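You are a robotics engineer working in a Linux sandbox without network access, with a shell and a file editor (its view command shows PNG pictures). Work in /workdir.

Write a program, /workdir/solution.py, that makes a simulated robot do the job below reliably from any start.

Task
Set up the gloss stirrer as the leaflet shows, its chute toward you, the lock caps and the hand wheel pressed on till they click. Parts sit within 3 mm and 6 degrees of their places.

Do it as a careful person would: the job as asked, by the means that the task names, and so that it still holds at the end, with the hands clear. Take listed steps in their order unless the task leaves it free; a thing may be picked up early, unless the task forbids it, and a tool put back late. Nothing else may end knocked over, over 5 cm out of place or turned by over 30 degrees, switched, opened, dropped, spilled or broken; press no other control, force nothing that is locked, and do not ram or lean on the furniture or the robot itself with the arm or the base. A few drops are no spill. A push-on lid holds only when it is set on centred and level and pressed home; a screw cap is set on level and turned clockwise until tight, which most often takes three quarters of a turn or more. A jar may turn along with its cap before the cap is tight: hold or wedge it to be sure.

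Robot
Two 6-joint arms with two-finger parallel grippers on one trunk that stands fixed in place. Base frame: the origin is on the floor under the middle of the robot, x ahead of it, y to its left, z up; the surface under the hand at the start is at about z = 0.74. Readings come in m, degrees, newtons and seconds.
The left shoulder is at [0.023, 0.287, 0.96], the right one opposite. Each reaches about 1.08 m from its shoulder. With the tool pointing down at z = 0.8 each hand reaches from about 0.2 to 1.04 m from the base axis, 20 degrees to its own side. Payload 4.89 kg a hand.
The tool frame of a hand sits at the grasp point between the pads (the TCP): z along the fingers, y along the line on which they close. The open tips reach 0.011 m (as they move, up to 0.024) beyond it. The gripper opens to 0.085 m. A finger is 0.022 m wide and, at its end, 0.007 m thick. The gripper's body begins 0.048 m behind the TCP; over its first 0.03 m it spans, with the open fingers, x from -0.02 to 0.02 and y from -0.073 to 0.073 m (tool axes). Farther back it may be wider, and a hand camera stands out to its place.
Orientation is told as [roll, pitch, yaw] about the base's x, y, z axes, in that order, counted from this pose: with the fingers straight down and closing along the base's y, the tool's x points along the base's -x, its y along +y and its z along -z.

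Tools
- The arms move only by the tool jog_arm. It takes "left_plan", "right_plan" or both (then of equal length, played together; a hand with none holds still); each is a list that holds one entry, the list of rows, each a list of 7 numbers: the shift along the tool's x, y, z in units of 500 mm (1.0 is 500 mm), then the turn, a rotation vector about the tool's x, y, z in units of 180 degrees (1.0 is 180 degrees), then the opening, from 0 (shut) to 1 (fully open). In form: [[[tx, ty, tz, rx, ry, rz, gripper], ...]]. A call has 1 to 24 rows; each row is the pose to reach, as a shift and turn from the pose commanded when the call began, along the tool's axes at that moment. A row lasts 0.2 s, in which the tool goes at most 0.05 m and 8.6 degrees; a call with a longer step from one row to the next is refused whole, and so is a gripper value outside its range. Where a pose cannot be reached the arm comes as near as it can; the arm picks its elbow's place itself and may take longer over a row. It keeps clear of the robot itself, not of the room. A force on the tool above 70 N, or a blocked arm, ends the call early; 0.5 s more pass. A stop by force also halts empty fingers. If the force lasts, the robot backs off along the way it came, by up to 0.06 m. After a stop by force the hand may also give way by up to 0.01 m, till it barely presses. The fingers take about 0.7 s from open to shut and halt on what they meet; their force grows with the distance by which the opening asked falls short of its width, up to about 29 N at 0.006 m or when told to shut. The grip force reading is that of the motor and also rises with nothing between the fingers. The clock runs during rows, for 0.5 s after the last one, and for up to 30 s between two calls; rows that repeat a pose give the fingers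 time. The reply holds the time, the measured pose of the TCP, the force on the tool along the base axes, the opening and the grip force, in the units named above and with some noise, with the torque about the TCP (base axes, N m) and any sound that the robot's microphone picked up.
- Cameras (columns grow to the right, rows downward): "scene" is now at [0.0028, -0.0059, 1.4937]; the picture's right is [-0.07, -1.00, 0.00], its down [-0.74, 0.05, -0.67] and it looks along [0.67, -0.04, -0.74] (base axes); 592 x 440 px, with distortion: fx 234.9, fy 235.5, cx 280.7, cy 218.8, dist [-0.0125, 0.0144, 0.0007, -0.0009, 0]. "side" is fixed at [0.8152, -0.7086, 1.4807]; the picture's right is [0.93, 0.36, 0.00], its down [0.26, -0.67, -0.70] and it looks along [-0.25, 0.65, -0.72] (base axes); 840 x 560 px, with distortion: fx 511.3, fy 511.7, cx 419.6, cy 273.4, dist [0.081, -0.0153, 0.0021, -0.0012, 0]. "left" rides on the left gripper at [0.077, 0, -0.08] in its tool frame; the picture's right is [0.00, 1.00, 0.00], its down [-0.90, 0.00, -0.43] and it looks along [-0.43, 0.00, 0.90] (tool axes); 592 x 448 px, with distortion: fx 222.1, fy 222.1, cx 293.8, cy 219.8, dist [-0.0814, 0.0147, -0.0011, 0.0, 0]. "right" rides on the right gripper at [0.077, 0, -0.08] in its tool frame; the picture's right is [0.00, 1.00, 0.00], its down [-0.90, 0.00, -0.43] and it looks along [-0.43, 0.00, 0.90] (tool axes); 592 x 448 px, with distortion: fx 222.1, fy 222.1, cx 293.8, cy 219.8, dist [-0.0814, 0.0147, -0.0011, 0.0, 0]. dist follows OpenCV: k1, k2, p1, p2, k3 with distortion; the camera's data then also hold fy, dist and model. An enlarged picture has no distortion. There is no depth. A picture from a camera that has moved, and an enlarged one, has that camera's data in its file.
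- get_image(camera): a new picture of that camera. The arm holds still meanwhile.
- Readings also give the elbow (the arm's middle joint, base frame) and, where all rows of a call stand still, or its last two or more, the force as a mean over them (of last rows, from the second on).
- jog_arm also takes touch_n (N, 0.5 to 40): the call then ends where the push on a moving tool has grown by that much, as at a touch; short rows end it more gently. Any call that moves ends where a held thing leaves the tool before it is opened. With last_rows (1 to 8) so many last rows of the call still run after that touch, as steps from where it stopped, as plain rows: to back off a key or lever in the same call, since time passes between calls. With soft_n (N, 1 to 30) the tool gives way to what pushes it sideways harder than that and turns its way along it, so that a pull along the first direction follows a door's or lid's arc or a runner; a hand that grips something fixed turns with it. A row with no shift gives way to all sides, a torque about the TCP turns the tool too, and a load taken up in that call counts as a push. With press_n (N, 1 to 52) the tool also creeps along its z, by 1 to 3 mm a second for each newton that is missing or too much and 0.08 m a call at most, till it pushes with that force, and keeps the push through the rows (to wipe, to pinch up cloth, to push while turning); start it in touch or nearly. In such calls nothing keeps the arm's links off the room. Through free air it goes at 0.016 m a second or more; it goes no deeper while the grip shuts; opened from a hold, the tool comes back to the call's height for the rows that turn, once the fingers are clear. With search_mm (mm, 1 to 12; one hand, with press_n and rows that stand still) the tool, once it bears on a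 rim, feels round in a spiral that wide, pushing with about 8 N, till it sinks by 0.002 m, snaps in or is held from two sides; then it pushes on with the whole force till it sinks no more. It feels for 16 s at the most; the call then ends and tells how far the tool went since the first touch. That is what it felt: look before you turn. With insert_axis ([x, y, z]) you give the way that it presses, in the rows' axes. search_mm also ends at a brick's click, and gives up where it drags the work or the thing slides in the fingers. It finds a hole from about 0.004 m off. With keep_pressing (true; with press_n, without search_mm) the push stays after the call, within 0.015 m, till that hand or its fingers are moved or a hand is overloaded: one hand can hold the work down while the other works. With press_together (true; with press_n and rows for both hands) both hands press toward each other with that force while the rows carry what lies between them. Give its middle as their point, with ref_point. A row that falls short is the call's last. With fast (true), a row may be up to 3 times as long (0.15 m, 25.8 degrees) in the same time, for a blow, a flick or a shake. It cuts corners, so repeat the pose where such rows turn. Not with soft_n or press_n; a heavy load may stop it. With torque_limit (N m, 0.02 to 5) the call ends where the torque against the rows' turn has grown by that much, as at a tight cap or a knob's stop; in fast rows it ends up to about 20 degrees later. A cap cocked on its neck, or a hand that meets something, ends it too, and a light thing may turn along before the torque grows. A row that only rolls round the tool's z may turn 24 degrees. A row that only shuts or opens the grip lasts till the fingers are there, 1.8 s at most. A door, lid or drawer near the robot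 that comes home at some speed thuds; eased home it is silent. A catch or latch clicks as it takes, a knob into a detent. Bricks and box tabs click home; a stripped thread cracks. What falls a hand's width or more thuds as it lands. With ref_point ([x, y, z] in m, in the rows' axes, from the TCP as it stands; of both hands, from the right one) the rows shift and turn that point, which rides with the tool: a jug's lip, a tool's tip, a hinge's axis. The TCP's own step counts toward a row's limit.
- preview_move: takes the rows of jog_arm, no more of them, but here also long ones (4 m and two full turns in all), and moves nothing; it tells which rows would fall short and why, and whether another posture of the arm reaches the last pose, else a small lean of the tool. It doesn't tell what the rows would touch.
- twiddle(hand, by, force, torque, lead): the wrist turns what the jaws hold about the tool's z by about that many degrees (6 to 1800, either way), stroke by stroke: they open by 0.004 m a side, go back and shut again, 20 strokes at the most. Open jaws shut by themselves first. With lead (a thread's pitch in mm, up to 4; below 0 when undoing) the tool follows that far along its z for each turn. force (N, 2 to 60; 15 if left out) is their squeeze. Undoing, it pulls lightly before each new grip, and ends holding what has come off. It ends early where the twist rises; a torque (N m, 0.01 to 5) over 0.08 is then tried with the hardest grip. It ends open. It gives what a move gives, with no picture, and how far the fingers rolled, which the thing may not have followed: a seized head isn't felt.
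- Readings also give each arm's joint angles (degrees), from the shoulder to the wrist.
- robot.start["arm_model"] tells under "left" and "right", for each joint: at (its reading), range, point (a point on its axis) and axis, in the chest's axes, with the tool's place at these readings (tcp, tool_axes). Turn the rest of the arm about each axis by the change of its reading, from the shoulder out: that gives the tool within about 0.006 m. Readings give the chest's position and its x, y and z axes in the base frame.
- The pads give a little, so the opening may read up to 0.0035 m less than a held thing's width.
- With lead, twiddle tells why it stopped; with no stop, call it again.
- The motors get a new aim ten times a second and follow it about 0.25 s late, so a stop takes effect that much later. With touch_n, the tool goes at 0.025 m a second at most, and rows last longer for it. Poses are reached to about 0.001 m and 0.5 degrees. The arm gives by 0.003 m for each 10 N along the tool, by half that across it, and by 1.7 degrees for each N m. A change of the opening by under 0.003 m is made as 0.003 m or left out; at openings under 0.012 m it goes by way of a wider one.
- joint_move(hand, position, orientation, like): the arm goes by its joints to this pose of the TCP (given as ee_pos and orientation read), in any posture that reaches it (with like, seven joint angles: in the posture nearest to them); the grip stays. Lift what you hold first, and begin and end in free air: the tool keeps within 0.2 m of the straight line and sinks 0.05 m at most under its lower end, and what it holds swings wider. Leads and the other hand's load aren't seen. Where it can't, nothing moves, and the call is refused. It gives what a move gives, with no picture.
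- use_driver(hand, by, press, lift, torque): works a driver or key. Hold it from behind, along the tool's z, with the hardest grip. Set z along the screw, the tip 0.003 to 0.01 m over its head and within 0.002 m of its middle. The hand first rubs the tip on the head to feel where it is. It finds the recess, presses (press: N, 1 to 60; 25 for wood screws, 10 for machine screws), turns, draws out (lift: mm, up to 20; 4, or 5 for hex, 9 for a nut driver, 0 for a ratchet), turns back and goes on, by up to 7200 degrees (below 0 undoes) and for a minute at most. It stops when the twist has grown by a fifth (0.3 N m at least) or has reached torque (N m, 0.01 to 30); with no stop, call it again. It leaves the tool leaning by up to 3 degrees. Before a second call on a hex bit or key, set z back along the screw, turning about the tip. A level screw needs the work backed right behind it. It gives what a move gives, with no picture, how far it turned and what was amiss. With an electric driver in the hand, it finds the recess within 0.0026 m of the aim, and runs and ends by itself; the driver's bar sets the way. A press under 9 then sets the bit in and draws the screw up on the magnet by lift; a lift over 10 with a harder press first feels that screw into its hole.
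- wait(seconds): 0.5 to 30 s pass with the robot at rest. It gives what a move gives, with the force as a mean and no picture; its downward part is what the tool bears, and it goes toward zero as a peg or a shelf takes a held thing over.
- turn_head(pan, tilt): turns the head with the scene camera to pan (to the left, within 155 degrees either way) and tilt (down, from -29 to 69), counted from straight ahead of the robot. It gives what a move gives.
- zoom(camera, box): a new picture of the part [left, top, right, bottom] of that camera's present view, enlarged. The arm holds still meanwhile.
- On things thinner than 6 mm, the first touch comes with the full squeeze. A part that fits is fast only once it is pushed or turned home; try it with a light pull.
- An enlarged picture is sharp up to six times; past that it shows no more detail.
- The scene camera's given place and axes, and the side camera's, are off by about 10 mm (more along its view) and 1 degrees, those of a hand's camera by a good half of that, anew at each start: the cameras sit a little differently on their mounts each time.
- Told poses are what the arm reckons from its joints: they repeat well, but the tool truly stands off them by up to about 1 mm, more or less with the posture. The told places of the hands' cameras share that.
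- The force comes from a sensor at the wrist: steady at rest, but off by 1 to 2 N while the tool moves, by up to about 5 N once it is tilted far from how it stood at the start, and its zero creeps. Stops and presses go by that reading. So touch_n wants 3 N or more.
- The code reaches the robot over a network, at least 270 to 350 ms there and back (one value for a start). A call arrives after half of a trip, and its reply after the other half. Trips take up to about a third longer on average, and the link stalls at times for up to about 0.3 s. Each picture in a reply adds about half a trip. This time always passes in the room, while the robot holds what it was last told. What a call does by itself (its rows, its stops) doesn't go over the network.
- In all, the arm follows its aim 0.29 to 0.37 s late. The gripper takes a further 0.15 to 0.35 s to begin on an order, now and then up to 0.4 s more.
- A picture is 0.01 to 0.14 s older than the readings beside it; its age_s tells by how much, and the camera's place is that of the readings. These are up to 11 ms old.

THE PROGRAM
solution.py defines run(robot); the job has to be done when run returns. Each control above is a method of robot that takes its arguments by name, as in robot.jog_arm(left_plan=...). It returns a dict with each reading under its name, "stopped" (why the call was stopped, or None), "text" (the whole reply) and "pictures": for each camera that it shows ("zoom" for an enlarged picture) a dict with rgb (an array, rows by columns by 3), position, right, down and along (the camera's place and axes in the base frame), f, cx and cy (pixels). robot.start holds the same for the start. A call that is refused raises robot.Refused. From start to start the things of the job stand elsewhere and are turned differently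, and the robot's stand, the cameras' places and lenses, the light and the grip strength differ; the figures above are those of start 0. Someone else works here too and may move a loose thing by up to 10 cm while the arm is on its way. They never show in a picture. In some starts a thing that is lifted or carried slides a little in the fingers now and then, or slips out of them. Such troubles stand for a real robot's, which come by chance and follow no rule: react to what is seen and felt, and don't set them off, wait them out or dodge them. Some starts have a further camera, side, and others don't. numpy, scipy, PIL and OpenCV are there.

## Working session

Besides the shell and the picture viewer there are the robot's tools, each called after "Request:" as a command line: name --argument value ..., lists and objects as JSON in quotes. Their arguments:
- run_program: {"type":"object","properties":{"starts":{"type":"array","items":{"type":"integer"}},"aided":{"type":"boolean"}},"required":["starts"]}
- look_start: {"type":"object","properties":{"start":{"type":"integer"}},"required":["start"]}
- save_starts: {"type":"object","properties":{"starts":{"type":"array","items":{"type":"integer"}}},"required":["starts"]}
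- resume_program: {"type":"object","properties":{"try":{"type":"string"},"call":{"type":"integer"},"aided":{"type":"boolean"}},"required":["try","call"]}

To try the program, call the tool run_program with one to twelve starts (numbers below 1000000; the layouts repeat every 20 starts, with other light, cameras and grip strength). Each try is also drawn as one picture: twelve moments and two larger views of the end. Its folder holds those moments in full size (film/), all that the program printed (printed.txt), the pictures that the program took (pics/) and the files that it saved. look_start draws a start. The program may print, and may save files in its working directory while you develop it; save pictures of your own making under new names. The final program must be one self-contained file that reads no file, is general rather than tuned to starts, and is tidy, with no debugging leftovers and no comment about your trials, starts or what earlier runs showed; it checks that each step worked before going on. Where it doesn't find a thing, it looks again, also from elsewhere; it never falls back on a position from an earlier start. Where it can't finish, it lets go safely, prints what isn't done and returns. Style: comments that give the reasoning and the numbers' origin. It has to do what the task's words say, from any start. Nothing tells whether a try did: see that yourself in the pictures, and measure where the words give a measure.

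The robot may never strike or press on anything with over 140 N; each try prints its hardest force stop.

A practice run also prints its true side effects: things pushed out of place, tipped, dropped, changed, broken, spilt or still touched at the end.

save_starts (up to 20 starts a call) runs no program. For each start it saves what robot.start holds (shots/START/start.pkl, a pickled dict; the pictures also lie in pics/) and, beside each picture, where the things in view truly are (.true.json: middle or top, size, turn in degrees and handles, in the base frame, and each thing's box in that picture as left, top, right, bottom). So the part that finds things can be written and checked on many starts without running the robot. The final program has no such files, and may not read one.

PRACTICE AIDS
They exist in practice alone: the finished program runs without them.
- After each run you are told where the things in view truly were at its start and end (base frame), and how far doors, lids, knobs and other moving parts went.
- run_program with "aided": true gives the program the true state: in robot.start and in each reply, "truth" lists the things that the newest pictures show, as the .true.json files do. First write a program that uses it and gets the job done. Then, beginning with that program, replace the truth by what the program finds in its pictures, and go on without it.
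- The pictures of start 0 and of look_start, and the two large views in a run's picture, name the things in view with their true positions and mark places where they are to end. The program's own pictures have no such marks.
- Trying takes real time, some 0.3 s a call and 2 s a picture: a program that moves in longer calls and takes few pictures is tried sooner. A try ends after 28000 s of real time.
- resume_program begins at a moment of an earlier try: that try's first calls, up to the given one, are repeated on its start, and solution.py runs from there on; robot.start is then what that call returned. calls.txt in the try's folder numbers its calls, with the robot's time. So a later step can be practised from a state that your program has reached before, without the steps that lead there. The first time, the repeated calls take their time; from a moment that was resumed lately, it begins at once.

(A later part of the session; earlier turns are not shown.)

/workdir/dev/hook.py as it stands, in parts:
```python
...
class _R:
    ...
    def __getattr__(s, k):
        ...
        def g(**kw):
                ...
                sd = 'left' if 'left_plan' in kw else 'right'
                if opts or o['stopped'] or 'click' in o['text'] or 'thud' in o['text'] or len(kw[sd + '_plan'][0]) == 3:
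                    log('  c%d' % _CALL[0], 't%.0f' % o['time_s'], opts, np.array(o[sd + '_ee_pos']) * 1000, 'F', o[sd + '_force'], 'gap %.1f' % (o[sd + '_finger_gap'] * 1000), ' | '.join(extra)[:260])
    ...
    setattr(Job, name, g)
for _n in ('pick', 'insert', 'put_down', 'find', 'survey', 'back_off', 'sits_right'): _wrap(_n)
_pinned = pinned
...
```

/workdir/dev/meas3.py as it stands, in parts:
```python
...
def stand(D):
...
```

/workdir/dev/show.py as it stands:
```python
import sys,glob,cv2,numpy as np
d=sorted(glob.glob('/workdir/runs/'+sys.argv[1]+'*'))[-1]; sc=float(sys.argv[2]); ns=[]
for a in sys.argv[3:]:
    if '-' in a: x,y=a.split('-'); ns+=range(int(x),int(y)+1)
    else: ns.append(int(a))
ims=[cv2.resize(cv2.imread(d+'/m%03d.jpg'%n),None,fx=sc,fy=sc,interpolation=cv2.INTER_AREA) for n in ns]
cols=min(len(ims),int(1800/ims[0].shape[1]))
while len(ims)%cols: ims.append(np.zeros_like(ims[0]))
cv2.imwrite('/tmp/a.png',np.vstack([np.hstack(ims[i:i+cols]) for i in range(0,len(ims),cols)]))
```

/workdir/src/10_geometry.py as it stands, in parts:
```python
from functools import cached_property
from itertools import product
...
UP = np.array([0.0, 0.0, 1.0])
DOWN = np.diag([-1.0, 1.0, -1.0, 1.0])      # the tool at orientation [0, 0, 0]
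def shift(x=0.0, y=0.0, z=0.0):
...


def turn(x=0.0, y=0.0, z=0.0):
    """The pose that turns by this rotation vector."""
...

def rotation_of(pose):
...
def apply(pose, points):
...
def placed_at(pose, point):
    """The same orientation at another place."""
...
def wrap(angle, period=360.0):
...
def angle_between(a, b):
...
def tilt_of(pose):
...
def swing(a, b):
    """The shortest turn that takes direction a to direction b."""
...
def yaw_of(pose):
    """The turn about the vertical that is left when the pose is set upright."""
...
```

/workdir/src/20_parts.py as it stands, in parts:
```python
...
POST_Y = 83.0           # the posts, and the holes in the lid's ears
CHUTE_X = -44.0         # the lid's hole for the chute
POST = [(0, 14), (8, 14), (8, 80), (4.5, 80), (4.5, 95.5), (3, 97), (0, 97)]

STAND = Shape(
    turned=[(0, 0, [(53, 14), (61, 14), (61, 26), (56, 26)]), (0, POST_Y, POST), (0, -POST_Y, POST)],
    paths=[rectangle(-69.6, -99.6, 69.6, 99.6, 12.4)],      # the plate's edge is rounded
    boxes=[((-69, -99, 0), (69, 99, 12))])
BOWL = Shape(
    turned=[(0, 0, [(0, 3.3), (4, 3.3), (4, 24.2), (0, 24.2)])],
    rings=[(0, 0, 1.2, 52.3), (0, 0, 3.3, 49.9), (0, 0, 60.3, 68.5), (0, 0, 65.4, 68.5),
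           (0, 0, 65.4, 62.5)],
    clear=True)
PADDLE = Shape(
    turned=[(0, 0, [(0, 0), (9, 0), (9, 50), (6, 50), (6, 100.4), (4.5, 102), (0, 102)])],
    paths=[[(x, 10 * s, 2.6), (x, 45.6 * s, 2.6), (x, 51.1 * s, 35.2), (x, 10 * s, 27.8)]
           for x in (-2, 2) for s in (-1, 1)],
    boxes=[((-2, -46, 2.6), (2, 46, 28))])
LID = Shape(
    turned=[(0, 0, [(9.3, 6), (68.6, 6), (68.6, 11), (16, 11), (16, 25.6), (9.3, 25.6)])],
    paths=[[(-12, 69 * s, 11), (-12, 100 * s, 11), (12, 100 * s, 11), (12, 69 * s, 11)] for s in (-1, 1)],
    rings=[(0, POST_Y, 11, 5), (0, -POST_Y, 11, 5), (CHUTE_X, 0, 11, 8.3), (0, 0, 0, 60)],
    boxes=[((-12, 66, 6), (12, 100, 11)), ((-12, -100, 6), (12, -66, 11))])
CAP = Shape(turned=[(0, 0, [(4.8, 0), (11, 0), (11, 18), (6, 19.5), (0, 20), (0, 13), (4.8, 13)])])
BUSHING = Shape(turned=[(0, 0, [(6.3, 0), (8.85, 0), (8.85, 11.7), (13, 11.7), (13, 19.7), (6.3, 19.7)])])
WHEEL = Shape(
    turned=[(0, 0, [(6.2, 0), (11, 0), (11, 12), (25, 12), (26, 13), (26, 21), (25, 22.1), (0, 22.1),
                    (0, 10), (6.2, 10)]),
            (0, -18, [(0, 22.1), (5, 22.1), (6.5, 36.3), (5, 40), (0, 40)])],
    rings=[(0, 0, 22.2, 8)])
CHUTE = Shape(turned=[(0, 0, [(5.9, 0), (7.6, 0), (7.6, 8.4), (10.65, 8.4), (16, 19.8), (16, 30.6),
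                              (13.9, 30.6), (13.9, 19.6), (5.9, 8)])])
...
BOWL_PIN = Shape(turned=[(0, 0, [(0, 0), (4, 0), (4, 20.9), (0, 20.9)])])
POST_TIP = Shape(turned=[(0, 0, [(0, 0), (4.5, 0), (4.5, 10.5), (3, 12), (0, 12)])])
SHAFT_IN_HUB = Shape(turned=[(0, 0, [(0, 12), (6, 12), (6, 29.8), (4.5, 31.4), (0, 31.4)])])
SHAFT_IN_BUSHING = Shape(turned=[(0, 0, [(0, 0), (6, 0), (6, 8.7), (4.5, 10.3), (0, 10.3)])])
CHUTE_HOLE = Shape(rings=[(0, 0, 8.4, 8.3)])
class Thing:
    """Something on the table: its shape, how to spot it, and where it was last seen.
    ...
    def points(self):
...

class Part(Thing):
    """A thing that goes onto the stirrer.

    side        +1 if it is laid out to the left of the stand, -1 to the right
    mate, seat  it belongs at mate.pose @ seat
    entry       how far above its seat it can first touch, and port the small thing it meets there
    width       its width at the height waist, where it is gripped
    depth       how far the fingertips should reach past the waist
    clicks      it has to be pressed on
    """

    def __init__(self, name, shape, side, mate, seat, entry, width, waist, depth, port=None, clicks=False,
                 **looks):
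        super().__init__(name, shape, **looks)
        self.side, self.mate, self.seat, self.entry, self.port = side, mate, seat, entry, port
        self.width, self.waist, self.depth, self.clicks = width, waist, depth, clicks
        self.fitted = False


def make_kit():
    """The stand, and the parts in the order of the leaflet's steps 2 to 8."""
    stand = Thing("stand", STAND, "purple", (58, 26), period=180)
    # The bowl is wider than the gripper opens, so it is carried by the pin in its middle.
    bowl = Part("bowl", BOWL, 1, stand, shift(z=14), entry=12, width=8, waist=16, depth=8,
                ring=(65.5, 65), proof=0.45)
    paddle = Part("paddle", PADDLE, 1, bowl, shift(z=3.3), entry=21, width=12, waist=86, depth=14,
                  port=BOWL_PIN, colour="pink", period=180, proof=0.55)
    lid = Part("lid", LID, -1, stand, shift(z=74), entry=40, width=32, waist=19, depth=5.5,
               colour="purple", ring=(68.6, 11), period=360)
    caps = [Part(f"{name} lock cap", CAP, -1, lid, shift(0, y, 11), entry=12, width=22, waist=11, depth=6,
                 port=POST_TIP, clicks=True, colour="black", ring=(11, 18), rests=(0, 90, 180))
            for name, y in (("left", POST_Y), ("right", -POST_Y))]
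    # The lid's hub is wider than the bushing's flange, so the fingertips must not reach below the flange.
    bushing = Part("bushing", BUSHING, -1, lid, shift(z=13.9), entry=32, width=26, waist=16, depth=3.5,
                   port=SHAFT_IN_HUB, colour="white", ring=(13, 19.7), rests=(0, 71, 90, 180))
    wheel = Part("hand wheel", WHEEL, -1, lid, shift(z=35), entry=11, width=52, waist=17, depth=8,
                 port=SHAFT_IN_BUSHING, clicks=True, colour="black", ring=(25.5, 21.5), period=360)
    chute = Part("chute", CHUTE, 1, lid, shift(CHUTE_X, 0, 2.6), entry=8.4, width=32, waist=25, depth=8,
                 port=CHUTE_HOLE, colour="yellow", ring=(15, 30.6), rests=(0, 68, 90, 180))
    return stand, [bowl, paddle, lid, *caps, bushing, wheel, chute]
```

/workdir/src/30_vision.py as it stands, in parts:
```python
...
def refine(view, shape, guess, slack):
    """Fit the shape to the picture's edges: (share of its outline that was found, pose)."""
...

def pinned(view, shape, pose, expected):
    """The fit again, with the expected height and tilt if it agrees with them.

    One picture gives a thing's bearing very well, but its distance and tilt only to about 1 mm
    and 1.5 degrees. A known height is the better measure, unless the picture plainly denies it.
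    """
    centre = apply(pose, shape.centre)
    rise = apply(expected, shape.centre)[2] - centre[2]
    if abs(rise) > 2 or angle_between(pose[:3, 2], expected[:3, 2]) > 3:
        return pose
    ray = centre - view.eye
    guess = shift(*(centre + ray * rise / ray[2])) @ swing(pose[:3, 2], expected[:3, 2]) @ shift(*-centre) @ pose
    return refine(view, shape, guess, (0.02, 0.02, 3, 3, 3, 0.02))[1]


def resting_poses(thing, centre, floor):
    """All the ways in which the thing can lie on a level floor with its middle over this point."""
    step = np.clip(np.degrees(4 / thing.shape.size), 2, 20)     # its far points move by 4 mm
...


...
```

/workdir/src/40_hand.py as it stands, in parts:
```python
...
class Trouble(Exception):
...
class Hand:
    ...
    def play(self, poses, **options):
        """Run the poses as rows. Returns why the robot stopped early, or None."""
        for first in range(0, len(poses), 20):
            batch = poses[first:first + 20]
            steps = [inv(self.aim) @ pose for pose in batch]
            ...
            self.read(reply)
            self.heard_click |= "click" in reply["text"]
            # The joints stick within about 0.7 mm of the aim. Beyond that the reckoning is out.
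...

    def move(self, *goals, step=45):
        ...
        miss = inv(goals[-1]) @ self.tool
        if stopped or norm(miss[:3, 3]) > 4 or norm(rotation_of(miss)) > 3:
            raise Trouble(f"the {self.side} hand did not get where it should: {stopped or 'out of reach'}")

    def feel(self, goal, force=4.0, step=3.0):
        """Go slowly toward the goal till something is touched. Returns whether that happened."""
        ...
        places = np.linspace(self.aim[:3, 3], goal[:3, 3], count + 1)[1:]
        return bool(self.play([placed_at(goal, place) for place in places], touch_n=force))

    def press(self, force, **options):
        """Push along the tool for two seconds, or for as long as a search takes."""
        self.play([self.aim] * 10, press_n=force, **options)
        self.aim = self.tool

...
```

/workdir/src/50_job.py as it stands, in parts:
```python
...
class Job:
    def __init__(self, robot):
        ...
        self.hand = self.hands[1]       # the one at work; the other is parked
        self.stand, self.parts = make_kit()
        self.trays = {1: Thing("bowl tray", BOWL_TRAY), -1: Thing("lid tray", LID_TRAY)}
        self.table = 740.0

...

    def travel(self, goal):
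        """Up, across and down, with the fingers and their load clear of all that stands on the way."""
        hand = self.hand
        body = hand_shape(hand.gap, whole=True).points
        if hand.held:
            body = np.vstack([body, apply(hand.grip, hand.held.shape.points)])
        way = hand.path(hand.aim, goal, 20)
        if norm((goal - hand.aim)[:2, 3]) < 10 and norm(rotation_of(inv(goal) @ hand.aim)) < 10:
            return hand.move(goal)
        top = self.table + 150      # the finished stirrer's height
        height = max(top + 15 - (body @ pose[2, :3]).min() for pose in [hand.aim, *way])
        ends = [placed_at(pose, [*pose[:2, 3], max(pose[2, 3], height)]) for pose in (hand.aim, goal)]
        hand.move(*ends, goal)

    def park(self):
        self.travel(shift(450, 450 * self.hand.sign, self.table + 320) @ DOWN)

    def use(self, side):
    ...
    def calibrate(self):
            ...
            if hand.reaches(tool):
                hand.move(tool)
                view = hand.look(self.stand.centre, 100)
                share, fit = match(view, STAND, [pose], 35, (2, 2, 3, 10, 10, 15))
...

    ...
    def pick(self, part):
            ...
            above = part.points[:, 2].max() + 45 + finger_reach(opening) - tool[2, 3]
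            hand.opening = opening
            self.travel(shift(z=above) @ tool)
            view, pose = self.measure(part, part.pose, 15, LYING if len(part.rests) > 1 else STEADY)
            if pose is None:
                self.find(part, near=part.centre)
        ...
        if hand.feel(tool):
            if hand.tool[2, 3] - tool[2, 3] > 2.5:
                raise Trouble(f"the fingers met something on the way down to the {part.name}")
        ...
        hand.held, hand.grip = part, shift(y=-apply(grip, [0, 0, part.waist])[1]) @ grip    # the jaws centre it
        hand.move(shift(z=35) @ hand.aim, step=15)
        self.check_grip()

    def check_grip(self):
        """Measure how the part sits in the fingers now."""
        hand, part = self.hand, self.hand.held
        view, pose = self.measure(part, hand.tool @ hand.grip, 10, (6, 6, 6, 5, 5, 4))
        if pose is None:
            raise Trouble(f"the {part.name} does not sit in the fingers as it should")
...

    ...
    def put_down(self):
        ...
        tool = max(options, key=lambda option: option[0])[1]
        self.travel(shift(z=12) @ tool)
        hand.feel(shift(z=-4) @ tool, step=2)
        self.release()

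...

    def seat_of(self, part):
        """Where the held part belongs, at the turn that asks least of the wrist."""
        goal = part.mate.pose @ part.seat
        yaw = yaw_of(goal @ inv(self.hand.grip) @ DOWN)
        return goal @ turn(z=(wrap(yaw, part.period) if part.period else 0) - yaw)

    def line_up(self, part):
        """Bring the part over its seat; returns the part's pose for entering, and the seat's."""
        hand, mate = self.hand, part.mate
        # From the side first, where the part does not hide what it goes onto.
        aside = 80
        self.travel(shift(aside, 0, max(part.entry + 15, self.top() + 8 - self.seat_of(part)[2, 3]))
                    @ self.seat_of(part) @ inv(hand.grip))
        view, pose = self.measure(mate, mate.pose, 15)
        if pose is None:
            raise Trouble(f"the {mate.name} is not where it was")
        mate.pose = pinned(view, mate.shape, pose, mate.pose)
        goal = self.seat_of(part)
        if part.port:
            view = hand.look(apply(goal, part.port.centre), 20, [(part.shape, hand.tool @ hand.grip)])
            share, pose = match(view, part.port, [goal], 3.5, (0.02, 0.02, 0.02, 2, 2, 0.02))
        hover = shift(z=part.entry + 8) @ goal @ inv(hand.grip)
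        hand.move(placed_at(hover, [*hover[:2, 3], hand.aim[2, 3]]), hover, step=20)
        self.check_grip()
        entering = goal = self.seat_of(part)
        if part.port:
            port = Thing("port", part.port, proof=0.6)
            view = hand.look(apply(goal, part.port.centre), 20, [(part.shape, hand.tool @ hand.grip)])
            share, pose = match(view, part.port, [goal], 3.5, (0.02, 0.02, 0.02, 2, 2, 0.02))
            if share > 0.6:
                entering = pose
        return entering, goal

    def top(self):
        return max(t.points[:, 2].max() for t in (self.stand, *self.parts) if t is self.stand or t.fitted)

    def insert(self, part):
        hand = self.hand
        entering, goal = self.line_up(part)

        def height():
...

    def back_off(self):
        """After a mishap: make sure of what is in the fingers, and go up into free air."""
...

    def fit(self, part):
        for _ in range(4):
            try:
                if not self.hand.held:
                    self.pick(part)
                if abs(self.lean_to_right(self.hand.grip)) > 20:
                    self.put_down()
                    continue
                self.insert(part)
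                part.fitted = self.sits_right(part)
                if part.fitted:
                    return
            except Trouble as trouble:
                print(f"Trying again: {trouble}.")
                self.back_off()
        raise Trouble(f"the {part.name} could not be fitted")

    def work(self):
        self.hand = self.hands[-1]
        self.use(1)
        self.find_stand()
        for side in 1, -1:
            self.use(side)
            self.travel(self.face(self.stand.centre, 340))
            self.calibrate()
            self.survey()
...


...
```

```bash
cd /workdir && sed -n '/^insert hand wheel/,$p' runs/010_start0/log.txt | cut -c1-250; grep -c zoom runs/010_start0/calls.txt; awk '/^ m/{s+=substr($NF,1,length($NF)-1)} END{print s}' runs/010_start0/log.txt; ls -l --time-style=full-iso runs/010_start0/m0{01,10,20,30,40,50,60,70,80}.jpg runs/010_start0/{log.txt,film.png} runs/010_start0/pics/0{06,50}* | awk '{print $7,$9}'
```

```text
insert hand wheel c167
 m72 LID 0.87 [686.1 -39.9 813.2] tilt 0.1 yaw -0.0 d [0.06 0.54 0.03] 0.8s
    pinned by [-0.02 -0.01 -0.03] to [686.11 -39.89 813.15]
 m73 SHAFT_IN_BUSHING 0.81 [685.8 -40.3 848.2] tilt 0.0 yaw -0.0 d [-0.27 -0.45  0.  ] 0.2s
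 m74 WHEEL 0.84 [686.  -40.  867.7] tilt 1.1 yaw 0.4 d [ 0.05 -0.54  0.33] 0.4s
    pinned by [-0.03 -0.98 -0.76] to [685.94 -40.97 866.93]
 m75 SHAFT_IN_BUSHING 0.0 [686.1 -39.9 848.2] tilt 0.0 yaw -0.0 d [0. 0. 0.] 0.1s
  c175 t393 {} [686.4 -39.  892.3] F [-0.5, -0.1, 0.1] gap 51.1 
  c176 t396 {'touch_n': 4.0} [686.4 -39.2 878.6] F [0.0, -1.0, 1.7] gap 51.1 stopped in row 10 (right hand): the force on the tool changed by as much as was asked; the commanded pose now lies on the row's line, as far along as the tool got
touch at 0.81
  c177 t399 {'press_n': 35} [687.6 -38.2 867.9] F [-2.9, -1.0, 28.2] gap 50.8 heard: snap
after press -9.9
  c178 t402 {} [688.  -38.3 868. ] F [-0.1, -0.7, 0.3] gap 62.3 
  c180 t406 {} [687.4 -38.5 934.6] F [-0.2, -0.6, -0.2] gap 62.3 
sits_right hand wheel c180
 m76 WHEEL 0.87 [687.2 -40.  847.8] tilt 0.2 yaw 0.8 d [ 0.03 -1.    9.52] 0.3s
seated [ 1.04 -0.11 -0.37] 0.17 0.81
    pinned by [0.03 0.18 0.37] to [687.19 -39.82 848.15]
pick chute c181
 m77 CHUTE 0.87 [600.7 313.5 744.2] tilt 0.3 yaw -0.0 d [-0.3  -0.02  0.03] 0.2s
    pinned by [ 0.61  0.04 -1.02] to [601.33 313.58 743.15]
  c188 t425 {'touch_n': 4.0} [601.3 313.9 783.1] F [-0.6, 0.7, 1.7] gap 45.7 
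  c189 t427 {} [601.3 313.9 783.1] F [-1.0, 0.5, 1.3] gap 32.0 
 m78 CHUTE 0.76 [601.1 314.8 779.6] tilt 1.0 yaw -0.0 d [-0.26  0.46  1.06] 0.2s
    pinned by [ 0.88 -0.6  -1.38] to [601.94 314.17 778.24]
insert chute c191
 m79 LID 0.95 [688.  -39.3 812.8] tilt 0.2 yaw -0.1 d [ 1.8   0.61 -0.37] 0.3s
    pinned by [-0.02  0.    0.37] to [687.95 -39.28 813.15]
 m80 CHUTE_HOLE 1.0 [644.1 -39.1 815.8] tilt 0.0 yaw -0.1 d [0.19 0.14 0.  ] 0.1s
 m81 CHUTE 0.77 [642.9 -38.  833.6] tilt 1.0 yaw 0.0 d [-0.64  0.84  1.38] 0.3s
    pinned by [ 0.93 -0.56 -1.4 ] to [643.78 -38.54 832.24]
 m82 CHUTE_HOLE 0.86 [644.5 -39.3 815.8] tilt 0.0 yaw -0.1 d [ 0.51 -0.02  0.  ] 0.1s
  c198 t442 {} [644.1 -38.8 868.2] F [-0.8, 0.7, 1.1] gap 32.0 
  c199 t446 {'touch_n': 4.0} [644.1 -39.  854.8] F [-0.6, 0.0, 1.0] gap 32.0 stopped in row 8 (left hand): the force on the tool changed by as much as was asked; the commanded pose now lies on the row's line, as far along as the tool got
touch at -0.9
  c200 t447 {} [644.1 -39.  854.8] F [-0.7, 0.0, 0.2] gap 41.8 
sits_right chute c201
 m83 CHUTE 0.94 [644.  -38.5 815.7] tilt 0.2 yaw 0.0 d [-0.62  0.7   0.83] 0.2s
seated [ 0.03  0.8  -0.07] 0.18 0.04
    pinned by [0.04 0.01 0.07] to [644.02 -38.47 815.75]
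74
38.1
00:00:00.000000000 runs/010_start0/film.png
20:42:36.734953499 runs/010_start0/log.txt
20:30:14.509966156 runs/010_start0/m001.jpg
20:30:58.983865325 runs/010_start0/m010.jpg
20:31:59.571851664 runs/010_start0/m020.jpg
20:32:16.286375547 runs/010_start0/m030.jpg
20:34:10.560007476 runs/010_start0/m040.jpg
20:36:07.233350472 runs/010_start0/m050.jpg
20:38:21.636177731 runs/010_start0/m060.jpg
20:40:18.548161122 runs/010_start0/m070.jpg
20:42:07.221137465 runs/010_start0/m080.jpg
00:00:00.000000000 runs/010_start0/pics/050_zoom.json
00:00:00.000000000 runs/010_start0/pics/050_zoom.pngls: cannot access 'runs/010_start0/pics/006*': No such file or directory
```

View /workdir/runs/010_start0/film.png

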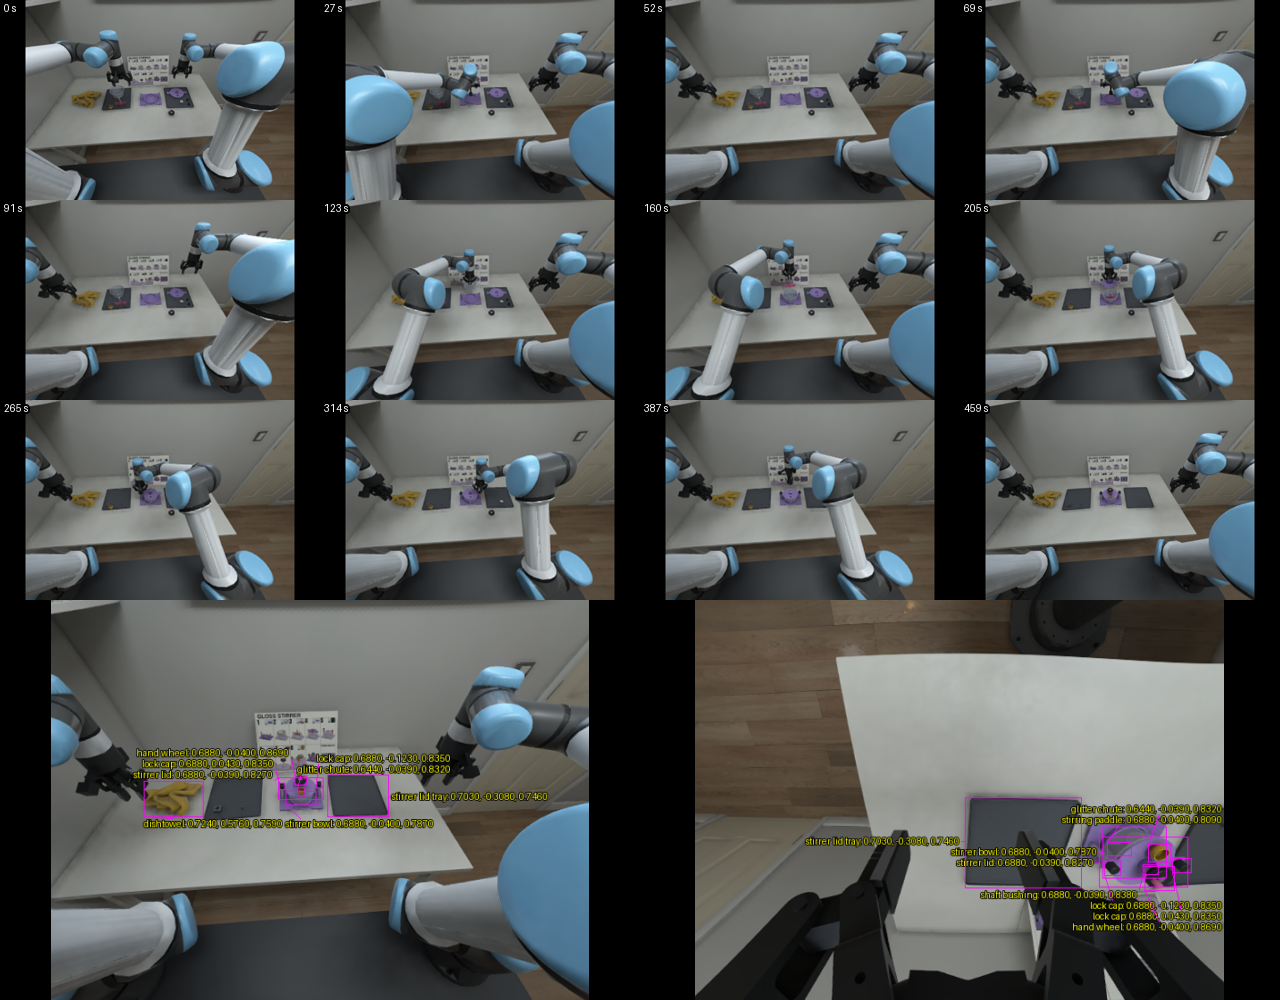

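```bash
cd /workdir && python3 - <<'E'
p=open('src/20_parts.py').read()
a=p.index("class Part(Thing):")
p=p[:a]+'''class Part(Thing):
    """A thing that goes onto the stirrer.

    side    +1 if it is laid out to the left of the stand, -1 to the right
    seat    its place in the stand's frame
    entry   how far above its seat it can first touch, and port the small thing that it meets there
    width   its width at the height waist, where it is gripped
    depth   how far the fingertips should reach past the waist
    press   for a part that clicks, the point on its top where fingertips can press it on
    """

    def __init__(self, name, shape, side, seat, entry, width, waist, depth, port=None, press=None, **looks):
        super().__init__(name, shape, **looks)
        self.side, self.seat, self.entry, self.port = side, shift(*seat), entry, port
        self.width, self.waist, self.depth, self.press = width, waist, depth, press
        self.fitted = False


def make_parts():
    """The parts in the order of the leaflet's steps 2 to 8; step 1, the stand, is in place."""
    caps = [Part(f"{name} lock cap", CAP, -1, (0, y, LID_TOP), entry=12, width=22, waist=11, depth=7,
                 port=POST_TIP, press=(0, 0, 20), colour="black", ring=(11, 18), rests=(0, 90, 180))
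            for name, y in (("left", POST_Y), ("right", -POST_Y))]
    return [
        # The bowl is wider than the gripper opens, so it is carried by the pin in its middle.
        Part("bowl", BOWL, 1, (0, 0, 14), entry=12, width=8, waist=16, depth=9, ring=(65.5, 65), proof=0.45),
        Part("paddle", PADDLE, 1, (0, 0, 17.5), entry=21, width=12, waist=80, depth=18, port=BOWL_PIN,
             colour="pink", period=180, rests=(0, 90), proof=0.55),
        Part("lid", LID, -1, (0, 0, LID_TOP - 11), entry=40, width=32, waist=19, depth=6,
             colour="purple", ring=(68.6, 11), period=360),
        *caps,
        # The lid's hub is wider than the bushing's flange, so the fingertips must not reach below the flange.
        Part("bushing", BUSHING, -1, (0, 0, 87.9), entry=32, width=26, waist=16, depth=3.5, port=SHAFT_IN_HUB,
             colour="white", ring=(13, 19.7), rests=(0, 71, 90, 180)),
        # Fingertips on the wheel's very middle would graze its knob.
        Part("hand wheel", WHEEL, -1, (0, 0, 109), entry=11, width=52, waist=17, depth=11, port=SHAFT_IN_BUSHING,
             press=(0, 5, 22), colour="black", ring=(25.5, 21.5), period=360),
        Part("chute", CHUTE, 1, (CHUTE_X, 0, 76.6), entry=8.4, width=32, waist=25, depth=10, port=CHUTE_HOLE,
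             colour="yellow", ring=(15, 30.6), rests=(0, 68, 90, 180))]
'''
p=p.replace("POST = [","LID_TOP = 85.0          # above the table, with the lid on\nPOST = [")
open('src/20_parts.py','w').write(p)

v=open('src/30_vision.py').read()
a=v.index("def pinned("); b=v.index("def resting_poses")
v=v[:a]+'''def pinned(view, shape, pose, expected):
    """The fit again, drawn toward the expected height and tilt if it agrees with them.

    One picture gives a thing's bearing very well, but its tilt only to a degree or so. Its height
    is about as sure as the expected one, so the two are met halfway.
    """
    centre = apply(pose, shape.centre)
    rise = apply(expected, shape.centre)[2] - centre[2]
    if abs(rise) > 2.5 or angle_between(pose[:3, 2], expected[:3, 2]) > 3:
        return pose
    ray = centre - view.eye
    level = swing(pose[:3, 2], expected[:3, 2])
    guess = shift(*(centre + ray * rise / 2 / ray[2])) @ level @ shift(*-centre) @ pose
    return refine(view, shape, guess, (0.02, 0.02, 3, 3, 3, 0.02))[1]


'''+v[b:]
open('src/30_vision.py','w').write(v)

h=open('src/40_hand.py').read()
h=h.replace('''self.heard_click |= "click" in reply["text"]''','''self.heard_click |= bool(re.search("heard:.*(snap|click)", reply["text"]))''')
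h=h.replace('''        """Push along the tool for two seconds, or for as long as a search takes."""
        self.play([self.aim] * 10, press_n=force, **options)''','''        """Push along the tool for a second, or for as long as a search takes."""
        self.play([self.aim] * 5, press_n=force, **options)''')
h=h.replace('''        if stopped or norm(miss''','''        if stopped or norm(miss''')
h=h.replace('''        return bool(self.play([placed_at(goal, place) for place in places], touch_n=force))
''','''        stopped = self.play([placed_at(goal, place) for place in places], touch_n=force)
        if stopped and "as much as was asked" not in stopped:
            raise Trouble(f"the {self.side} hand was stopped: {stopped}")
        return bool(stopped)
''')
h=h.replace("def feel(self, goal, force=4.0, step=3.0)","def feel(self, goal, force=4.0, step=4.0)")
h=h.replace('''        for first in range(0, len(poses), 20):
            batch = poses[first:first + 20]''','''        for first in range(0, len(poses), 24):
            batch = poses[first:first + 24]''')
open('src/40_hand.py','w').write(h)
g=open('src/10_geometry.py').read()
g=g.replace("from functools import","import re\nfrom functools import")
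open('src/10_geometry.py','w').write(g)

j=open('src/50_job.py').read()
j=j.replace('''        self.stand, self.parts = make_kit()
''','''        self.stand = Thing("stand", STAND, "purple", (58, 26), period=180)
        self.parts = make_parts()
''')
a=j.index("    def travel(self"); b=j.index("    def park(self")
j=j[:a]+'''    def travel(self, goal):
        """Up, across and down, with the fingers and their load clear of all that stands on the table."""
        hand = self.hand
        if norm((goal - hand.aim)[:2, 3]) < 10 and norm(rotation_of(inv(goal) @ hand.aim)) < 10:
            return hand.move(goal)
        body = hand_shape(min(hand.gap, hand.opening), whole=True).points
        if hand.held:
            body = np.vstack([body, apply(hand.grip, hand.held.shape.points)])
        height = max(self.safe_height() - (body @ pose[2, :3]).min() for pose in hand.path(hand.aim, goal, 20))
        ends = [placed_at(pose, [*pose[:2, 3], max(pose[2, 3], height)]) for pose in (hand.aim, goal)]
        hand.move(*ends, goal)

    def safe_height(self):
        """Above the highest thing, or an upright paddle on its tray, with room for a load that slides down."""
        return max([self.table + 106, *(t.points[:, 2].max() for t in self.known(self.hand.held))]) + 20

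'''+j[b:]
a=j.index("        hand.opening = opening\n        start ="); b=j.index("            if hand.tool[2, 3] - tool[2, 3] > 2.5")
j=j[:a]+'''        hand.opening = opening
        hand.move(shift(z=above - 15) @ tool)
        if hand.feel(tool):
'''+j[b:]
j=j.replace('''        hand.move(shift(z=35) @ hand.aim, step=15)
        self.check_grip()
''','''        hand.move(shift(z=25) @ hand.aim, step=12)
''')
j=j.replace("self.measure(part, hand.tool @ hand.grip, 10, (6, 6, 6, 5, 5, 4))","self.measure(part, hand.tool @ hand.grip, 14, (6, 6, 6, 5, 5, 8))")
j=j.replace('''        hand, part = self.hand, self.hand.held
        lean = np.clip''','''        hand, part = self.hand, self.hand.held
        self.check_grip()
        lean = np.clip''')
j=j.replace('''        self.travel(shift(z=12) @ tool)
        hand.feel(shift(z=-4) @ tool, step=2)
''','''        self.travel(shift(z=25) @ tool)
        hand.feel(shift(z=-5) @ tool, step=2)
''')
a=j.index("    def seat_of(self"); b=j.index("    def back_off(self")
j=j[:a]+'''    def seat_of(self, part):
        """Where the held part belongs, at the turn that asks least of the wrist."""
        goal = self.stand.pose @ part.seat
        yaw = yaw_of(goal @ inv(self.hand.grip) @ DOWN)
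        return goal @ turn(z=(wrap(yaw, part.period) if part.period else 0) - yaw)

    def sight_seat(self, part):
        """Measure the seat from straight above, where neither the part hides it nor its height matters."""
        hand = self.hand
        goal = self.seat_of(part)
        tool = shift(z=self.safe_height() - goal[2, 3]) @ goal @ inv(hand.grip)
        self.travel(shift(*(goal - hand.camera_at(tool))[:2, 3]) @ tool)
        if part.port:
            view = hand.look(apply(goal, part.port.centre), 20)
            share, pose = match(view, part.port, [goal], 5, (0.02, 0.02, 0.02, 3, 3, 0.02))
            if share > 0.7:
                return pose
        view, pose = self.measure(self.stand, self.stand.pose, 15)
        if pose is None:
            raise Trouble("the stand is not where it was")
        self.stand.pose = pinned(view, STAND, pose, self.stand.pose)
        return self.seat_of(part)

    def insert(self, part):
        """Lower the held part onto its seat and let go. Returns the seat as it was measured."""
        hand = self.hand
        goal = self.sight_seat(part)

        def tool_for(height):
            return shift(z=height) @ goal @ inv(hand.grip)

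        def height():
            return (hand.tool @ hand.grip)[2, 3] - goal[2, 3]

        self.check_grip()
        hand.move(tool_for(max(height(), self.safe_height() - goal[2, 3])), tool_for(part.entry + 25), step=25)
        hand.feel(tool_for(part.entry + 6))
        self.check_grip()
        hand.move(tool_for(part.entry + 4), step=5)
        hand.feel(tool_for(-3), step=2)
        log("touch at", height())
        if height() > 2:        # it bears on a rim, or it has slid down in the fingers
            self.check_grip()
        if height() > 2:
            hand.press(10, search_mm=3)
            log("after search", height())
        if height() > 4:
            hand.move(tool_for(part.entry + 8), step=8)
            raise Trouble(f"the {part.name} did not go on")
        if part.press:
            for force in 8, 12, 16, 20, 25:
                if not hand.heard_click and height() > -3:
                    hand.press(force)
                    log("after press", force, height())
        self.release()
        part.pose = goal
        return goal

    def press_home(self, part):
        """Press on the part's top with shut fingers, for a grip that slid before the part clicked."""
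        hand = self.hand
        tool = shift(*(apply(part.pose, part.press) + finger_reach(0) * UP)) @ DOWN
        hand.set_opening(0)
        hand.move(placed_at(tool, [*tool[:2, 3], hand.aim[2, 3]]), shift(z=10) @ tool, step=15)
        hand.feel(shift(z=-4) @ tool, step=2)
        for force in 25, 35, 45:
            if not hand.heard_click:
                hand.press(force)
        hand.move(shift(z=45) @ tool, step=15)

    def sits_right(self, part, goal):
        view, pose = self.measure(part, goal, 10)
        if pose is None:
            part.pose = None
            return False
        log("seated", (inv(goal) @ pose)[:3, 3], tilt_of(pose), yaw_of(pose))
        part.pose = pinned(view, part.shape, pose, goal)
        off = inv(goal) @ part.pose
        return norm(off[:3, 3]) < 2.5 and tilt_of(off) < 4 and (not part.period or abs(yaw_of(off)) < 5)

'''+j[b:]
a=j.index("    def fit(self"); b=j.index("    def work(self")
j=j[:a]+'''    def fit(self, part):
        for _ in range(7):
            try:
                if not self.hand.held:
                    self.pick(part)
                if abs(self.lean_to_right(self.hand.grip)) > 20:
                    self.put_down()
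                    continue
                self.hand.heard_click = False
                goal = self.insert(part)
                if not self.sits_right(part, goal):
                    raise Trouble(f"the {part.name} does not sit right")
                if part.press and not self.hand.heard_click:
                    self.press_home(part)
                part.fitted = True
                return
            except Trouble as trouble:
                print(f"Trying again: {trouble}.")
                self.back_off()
        raise Trouble(f"the {part.name} could not be fitted")

'''+j[b:]
j=j.replace('''            self.travel(self.face(self.stand.centre, 340))
''','')
j=j.replace("                hand.move(tool)\n                view = hand.look(self.stand.centre","                self.travel(tool)\n                view = hand.look(self.stand.centre")
open('src/50_job.py','w').write(j)
E
sed -i "s/or 'click' in o\['text'\] or 'thud' in o\['text'\]/or 'heard' in o['text']/; s/'back_off', 'sits_right')/'back_off', 'press_home')/" dev/hook.py
./build.sh dev/hook.py
```

```text
1205 solution.py
```

Request:
run_program --starts '[22,26,34]' --aided true

```text
start 22: the program crashed; ended at 261 s after 112 calls; force stops 0; side effects: stirrer lid is still touched; picture: runs/011_start22/film.png
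truly, at the start (base frame, m): stirrer bowl middle [0.718, 0.265, 0.777], turned -91.0 degrees; stirring paddle middle [0.582, 0.227, 0.795], turned -91.0 degrees; stirrer lid middle [0.715, -0.252, 0.757], turned -84.0 degrees; shaft bushing middle [0.591, -0.286, 0.754], turned -84.0 degrees; glitter chute middle [0.553, 0.335, 0.757], turned 70.0 degrees; lock cap middle [0.575, -0.353, 0.754], turned -84.0 degrees; lock cap middle [0.627, -0.347, 0.754], turned -84.0 degrees; hand wheel middle [0.427, -0.145, 0.76], turned 71.0 degrees; bowl tray middle [0.668, 0.266, 0.751], turned -91.0 degrees; stirrer lid tray middle [0.663, -0.258, 0.746], turned -84.0 degrees; stirrer stand middle [0.638, 0.01, 0.789], turned -90.0 degrees; dishtowel middle [0.674, 0.626, 0.759], its own corners [[0.647, 0.711, 0.743], [0.567, 0.553, 0.743], [0.762, 0.535, 0.743], [0.71, 0.762, 0.743]], 31% lying open; stirrer leaflet middle [0.95, 0.012, 0.873], turned -90.0 degrees
truly, at the end (base frame, m): stirrer bowl middle [0.638, 0.009, 0.787], turned -95.0 degrees; stirring paddle middle [0.638, 0.009, 0.809], turned -90.0 degrees; stirrer lid middle [0.712, 0.002, 0.917], turned -82.0 degrees; shaft bushing middle [0.591, -0.286, 0.754], turned -84.0 degrees; glitter chute middle [0.553, 0.335, 0.757], turned 70.0 degrees; lock cap middle [0.575, -0.353, 0.754], turned -84.0 degrees; lock cap middle [0.627, -0.347, 0.754], turned -84.0 degrees; hand wheel middle [0.427, -0.145, 0.76], turned 71.0 degrees; stirrer stand middle [0.638, 0.01, 0.789], turned -90.0 degrees; stirrer leaflet middle [0.95, 0.012, 0.873], turned -90.0 degrees; stirrer lid tray middle [0.663, -0.258, 0.746], turned -84.0 degrees; bowl tray middle [0.668, 0.266, 0.751], turned -91.0 degrees; dishtowel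 middle [0.674, 0.626, 0.759], its own corners [[0.647, 0.711, 0.743], [0.567, 0.553, 0.743], [0.762, 0.535, 0.743], [0.71, 0.762, 0.743]], 31% lying open
Trying again: the lid does not sit in the fingers as it should.
Trying again: the lid does not sit in the fingers as it should.
Trying again: the lid does not sit in the fingers as it should.
Trying again: the lid does not sit in the fingers as it should.
Trying again: the lid does not sit in the fingers as it should.
Trying again: the lid does not sit in the fingers as it should.
Trying again: the lid does not sit in the fingers as it should.
Traceback (most recent call last):
  File "solution.py", line 1204, in run
    try: _run(_R(robot))
         ~~~~^^^^^^^^^^^
  File "solution.py", line 1148, in run
    Job(robot).work()
    ~~~~~~~~~~~~~~~^^
  File "solution.py", line 1136, in work
    self.fit(part)
    ~~~~~~~~^^^^^^
  File "solution.py", line 1125, in fit
    raise Trouble(f"the {part.name} could not be fitted")
<run_path>.Trouble: the lid could not be fitted

start 26: the program crashed; ended at 345 s after 136 calls; force stops 0; side effects: stirrer lid is still touched; picture: runs/011_start26/film.png
truly, at the start (base frame, m): stirrer bowl middle [0.765, 0.161, 0.777], turned -92.0 degrees; stirring paddle middle [0.628, 0.126, 0.795], turned -92.0 degrees; stirrer lid middle [0.755, -0.374, 0.757], turned -96.0 degrees; shaft bushing middle [0.626, -0.382, 0.754], turned -96.0 degrees; glitter chute middle [0.683, 0.356, 0.755], turned 18.0 degrees; lock cap middle [0.597, -0.445, 0.754], turned -96.0 degrees; lock cap middle [0.649, -0.45, 0.754], turned -96.0 degrees; hand wheel middle [0.613, -0.288, 0.764], turned 52.0 degrees; stirrer lid tray middle [0.703, -0.369, 0.746], turned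 -96.0 degrees; bowl tray middle [0.715, 0.163, 0.751], turned -92.0 degrees; stirrer stand middle [0.688, -0.09, 0.789], turned -90.0 degrees
truly, at the end (base frame, m): stirrer bowl middle [0.689, -0.091, 0.787], turned -92.0 degrees; stirring paddle middle [0.689, -0.091, 0.809], turned -90.0 degrees; stirrer lid middle [0.686, -0.09, 0.917], turned -97.0 degrees; shaft bushing middle [0.626, -0.382, 0.754], turned -96.0 degrees; glitter chute middle [0.683, 0.356, 0.755], turned 18.0 degrees; lock cap middle [0.597, -0.445, 0.754], turned -96.0 degrees; lock cap middle [0.649, -0.45, 0.754], turned -96.0 degrees; hand wheel middle [0.613, -0.288, 0.764], turned 52.0 degrees; stirrer stand middle [0.688, -0.09, 0.789], turned -90.0 degrees; stirrer leaflet middle [0.976, -0.063, 0.873], turned -90.0 degrees; bowl tray middle [0.715, 0.163, 0.751], turned -92.0 degrees; stirrer lid tray middle [0.703, -0.369, 0.746], turned -96.0 degrees; dishtowel middle [0.724, 0.526, 0.759], its own corners [[0.697, 0.611, 0.743], [0.617, 0.453, 0.743], [0.812, 0.435, 0.743], [0.76, 0.662, 0.743]], 31% lying open
Trying again: the lid does not sit in the fingers as it should.
Trying again: the lid does not sit in the fingers as it should.
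Trying again: the lid does not sit in the fingers as it should.
Trying again: the lid does not sit in the fingers as it should.
Trying again: the lid does not sit in the fingers as it should.
Trying again: the lid does not sit in the fingers as it should.
Trying again: the lid does not sit in the fingers as it should.
Traceback (most recent call last):
  File "solution.py", line 1204, in run
    try: _run(_R(robot))
         ~~~~^^^^^^^^^^^
  File "solution.py", line 1148, in run
    Job(robot).work()
    ~~~~~~~~~~~~~~~^^
  File "solution.py", line 1136, in work
    self.fit(part)
    ~~~~~~~~^^^^^^
  File "solution.py", line 1125, in fit
    raise Trouble(f"the {part.name} could not be fitted")
<run_path>.Trouble: the lid could not be fitted

start 34: the program ran to its end; ended at 529 s after 231 calls; force stops 0; side effects: none; picture: runs/011_start34/film.png
truly, at the start (base frame, m): stirrer bowl middle [0.704, 0.208, 0.777], turned -88.0 degrees; stirring paddle middle [0.571, 0.163, 0.795], turned -88.0 degrees; stirrer lid middle [0.697, -0.315, 0.757], turned -90.0 degrees; shaft bushing middle [0.57, -0.334, 0.754], turned -90.0 degrees; glitter chute middle [0.551, 0.309, 0.757], turned -11.0 degrees; lock cap middle [0.547, -0.399, 0.754], turned -90.0 degrees; lock cap middle [0.599, -0.399, 0.754], turned -90.0 degrees; hand wheel middle [0.526, -0.219, 0.764], turned -30.0 degrees; bowl tray middle [0.654, 0.206, 0.751], turned -88.0 degrees; stirrer lid tray middle [0.645, -0.314, 0.746], turned -90.0 degrees; stirrer stand middle [0.638, -0.04, 0.789], turned -90.0 degrees; stirrer leaflet middle [0.912, -0.006, 0.873], turned -90.0 degrees
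truly, at the end (base frame, m): stirrer bowl middle [0.638, -0.039, 0.787], turned -92.0 degrees; stirring paddle middle [0.638, -0.038, 0.809], turned -90.0 degrees; stirrer lid middle [0.638, -0.039, 0.827], turned -90.0 degrees; shaft bushing middle [0.638, -0.039, 0.838], turned -91.0 degrees; glitter chute middle [0.594, -0.04, 0.832], turned -84.0 degrees; lock cap middle [0.638, -0.123, 0.835], turned -91.0 degrees; lock cap middle [0.638, 0.043, 0.835], turned -90.0 degrees; hand wheel middle [0.638, -0.038, 0.869], turned -89.0 degrees; dishtowel middle [0.674, 0.576, 0.759], its own corners [[0.647, 0.661, 0.743], [0.567, 0.503, 0.743], [0.762, 0.485, 0.743], [0.71, 0.712, 0.743]], 31% lying open; stirrer lid tray middle [0.645, -0.314, 0.746], turned -90.0 degrees; bowl tray middle [0.654, 0.206, 0.751], turned -88.0 degrees
Trying again: the fingers met something on the way down to the bowl.
```

```bash
cd /workdir; cat > dev/sum.sh <<'E'
#!/bin/bash
# brief digest of a run's log
for d in /workdir/runs/$1*; do echo "== $(basename $d)"; grep -E '^(pick|put_down|find|back_off|press_home|TROUBLE|touch|after|seated)|heard|NOT PINNED' $d/log.txt | sed -E 's/^ +c[0-9]+ .*(heard: [a-z ,]+).*/<\1>/; s/^pick /\n/; s/ +/ /g; s/after //; s/touch at/T/' | tr '\n' ';' | sed 's/;;/\n/g' | cut -c1-${2:-420}; echo; done
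E
chmod +x dev/sum.sh; dev/sum.sh 011
```

```text
== 011_start22
;bowl c37;T 0.48;seated [ 0.3 -0.74 0.51] 0.5 0.2
paddle c55;T 0.62;seated [-0.18 -0.22 0.3 ] 0.15 179.96
lid c72;TROUBLE in insert the lid does not sit in the fingers as it should;back_off c86;TROUBLE in insert the lid does not sit in the fingers as it should;back_off c90;TROUBLE in insert the lid does not sit in the fingers as it should;back_off c94;TROUBLE in insert the lid does not sit in the fingers as it should;back_off c99;TROUBLE in insert the lid does not sit in the fingers as it should;back_off c103;TROUBLE in 

== 011_start26
;bowl c46;T 0.35;seated [ 1.08 -0.25 -0.05] 0.41 0.2
paddle c64;T 0.29;seated [-0.65 -0.33 -0.61] 0.03 -179.33
lid c83;TROUBLE in insert the lid does not sit in the fingers as it should;back_off c95;TROUBLE in insert the lid does not sit in the fingers as it should;back_off c99;TROUBLE in insert the lid does not sit in the fingers as it should;back_off c105;TROUBLE in insert the lid does not sit in the fingers as it should;back_off c113;TROUBLE in insert the lid does not sit in the fingers as it should;back_off c120;TROUBLE i

== 011_start34
;bowl c37;TROUBLE in pick the fingers met something on the way down to the bowl;back_off c42
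bowl c43;find bowl c45;T 0.73;seated [ 1.02 -0.3 0.47] 0.19 0.1
paddle c69;T 0.79;seated [0.37 1.11 0.41] 0.06 0.44
lid c88;T -0.4;seated [ 0.04 0.26 -0.72] 0.07 0.37
left lock cap c108;T 1.24;press 8 0.94;<heard: snap>;press 12 0.04;seated [0.11 0.39 0.16] 0.06 -0.19
right lock cap c130;T 1.23;press 8 0.93;<heard: snap>;press 12 -0.07;seated [ 0.26 0.13 -0.2 ] 0.02 -0.16
bushing c152;T 0.1;seated [-0.17 0.1 0.5 ] 0.35 0.1
hand wheel c171;T 1.3;press 8 0.41;press 12 0.31;press 16 -0.09;<heard: snap>;press 20 -0.79;seated [-0.33 1.22 -0.54] 0.04 1.36
chute c194; NOT PINNED;put_down c204
chute c211;T -0.03;seated [ 0.28 0.17 -0.24] 0.09 -128.62;
```

```bash
cd /workdir && sed -n '/^pick lid/,$p' runs/011_start22/log.txt | cut -c1-150 | head -16;  sed -n '/^pick lid/,$p' runs/011_start26/log.txt | cut -c1-150 | head -14; n=$(grep -B1 -m1 'TROUBLE in insert' runs/011_start22/log.txt | head -1 | awk '{print substr($1,2)}'); python3 dev/show.py 011_start22 1 $((n-2))-$n; cp /tmp/a.png /tmp/b.png;  n=$(grep -B1 -m1 'TROUBLE in insert' runs/011_start26/log.txt | head -1 | awk '{print substr($1,2)}'); python3 dev/show.py 011_start26 1 $((n-2))-$n; python3 -c "
import cv2,numpy as np
cv2.imwrite('/tmp/a.png',np.vstack([cv2.imread('/tmp/b.png'),cv2.imread('/tmp/a.png')]))"
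```

```text
pick lid c72
 m41 LID 0.96 [ 714.8 -250.9  743.5] tilt 0.2 yaw 6.3 d [-0.76 -0.6   0.22] 0.4s
    pinned by [-0.07 -0.    0.15] to [ 714.71 -250.86  743.61]
  c77 t204 {'touch_n': 4.0} [ 714.6 -251.6  780.1] F [0.1, 0.2, -0.2] gap 46.1 
  c78 t206 {} [ 714.5 -251.6  780.1] F [-0.1, 0.3, 0.7] gap 31.7 
insert lid c80
 m42 STAND 0.81 [637.3  11.1 739.9] tilt 0.0 yaw 0.2 d [0.5  2.01 0.33] 1.0s
    pinned by [-0.04  0.01 -0.16] to [637.26  11.13 739.72]
 m43 LID 0.65 [711.6   1.  879.4] tilt 0.2 yaw -0.7 d [ 0.22  0.81 -0.2 ] 0.7s
    pinned by [-0.02  0.01  0.1 ] to [711.58   1.01 879.52]
  c85 t221 {'touch_n': 4.0} [637.7  10.7 896.8] F [0.5, 0.3, -0.4] gap 31.1 
 m44 LID 0.62 [637.4  11.3 860.1] tilt 0.2 yaw 1.9 d [-0.73 -0.12 -0.09] 0.8s
TROUBLE in insert the lid does not sit in the fingers as it should
back_off c86
insert lid c87
 m45 STAND 0.83 [637.4  11.2 739.8] tilt 0.0 yaw 0.2 d [0.13 0.09 0.05] 0.9s
pick lid c83
 m62 LID 0.98 [ 755.5 -374.5  744.2] tilt 0.1 yaw -4.6 d [-0.04 -2.16  0.08] 0.4s
    pinned by [-0.05  0.    0.13] to [ 755.47 -374.54  744.29]
  c89 t264 {'touch_n': 4.0} [ 755.3 -374.8  780. ] F [0.4, 0.0, 0.3] gap 45.9 
  c90 t266 {} [ 755.1 -374.7  780. ] F [-0.1, 0.3, 0.0] gap 31.5 
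insert lid c91
 m63 STAND 0.79 [688.7 -90.9 740.7] tilt 0.1 yaw 1.0 d [ 0.97 -0.85  1.11] 1.0s
    pinned by [ 0.06 -0.1  -0.55] to [688.8  -91.05 740.18]
 m64 LID 0.63 [765.  -77.3 878.6] tilt 0.3 yaw 1.1 d [ 0.24 -0.56 -0.01] 0.6s
TROUBLE in insert the lid does not sit in the fingers as it should
back_off c95
  c96 t278 {} [764.6 -77.4 939.8] F [0.5, -0.2, -1.1] gap 31.5 
insert lid c96
 m65 STAND 0.79 [688.8 -91.1 740.5] tilt 0.1 yaw 0.9 d [ 0.03 -0.06  0.37] 0.9s
```

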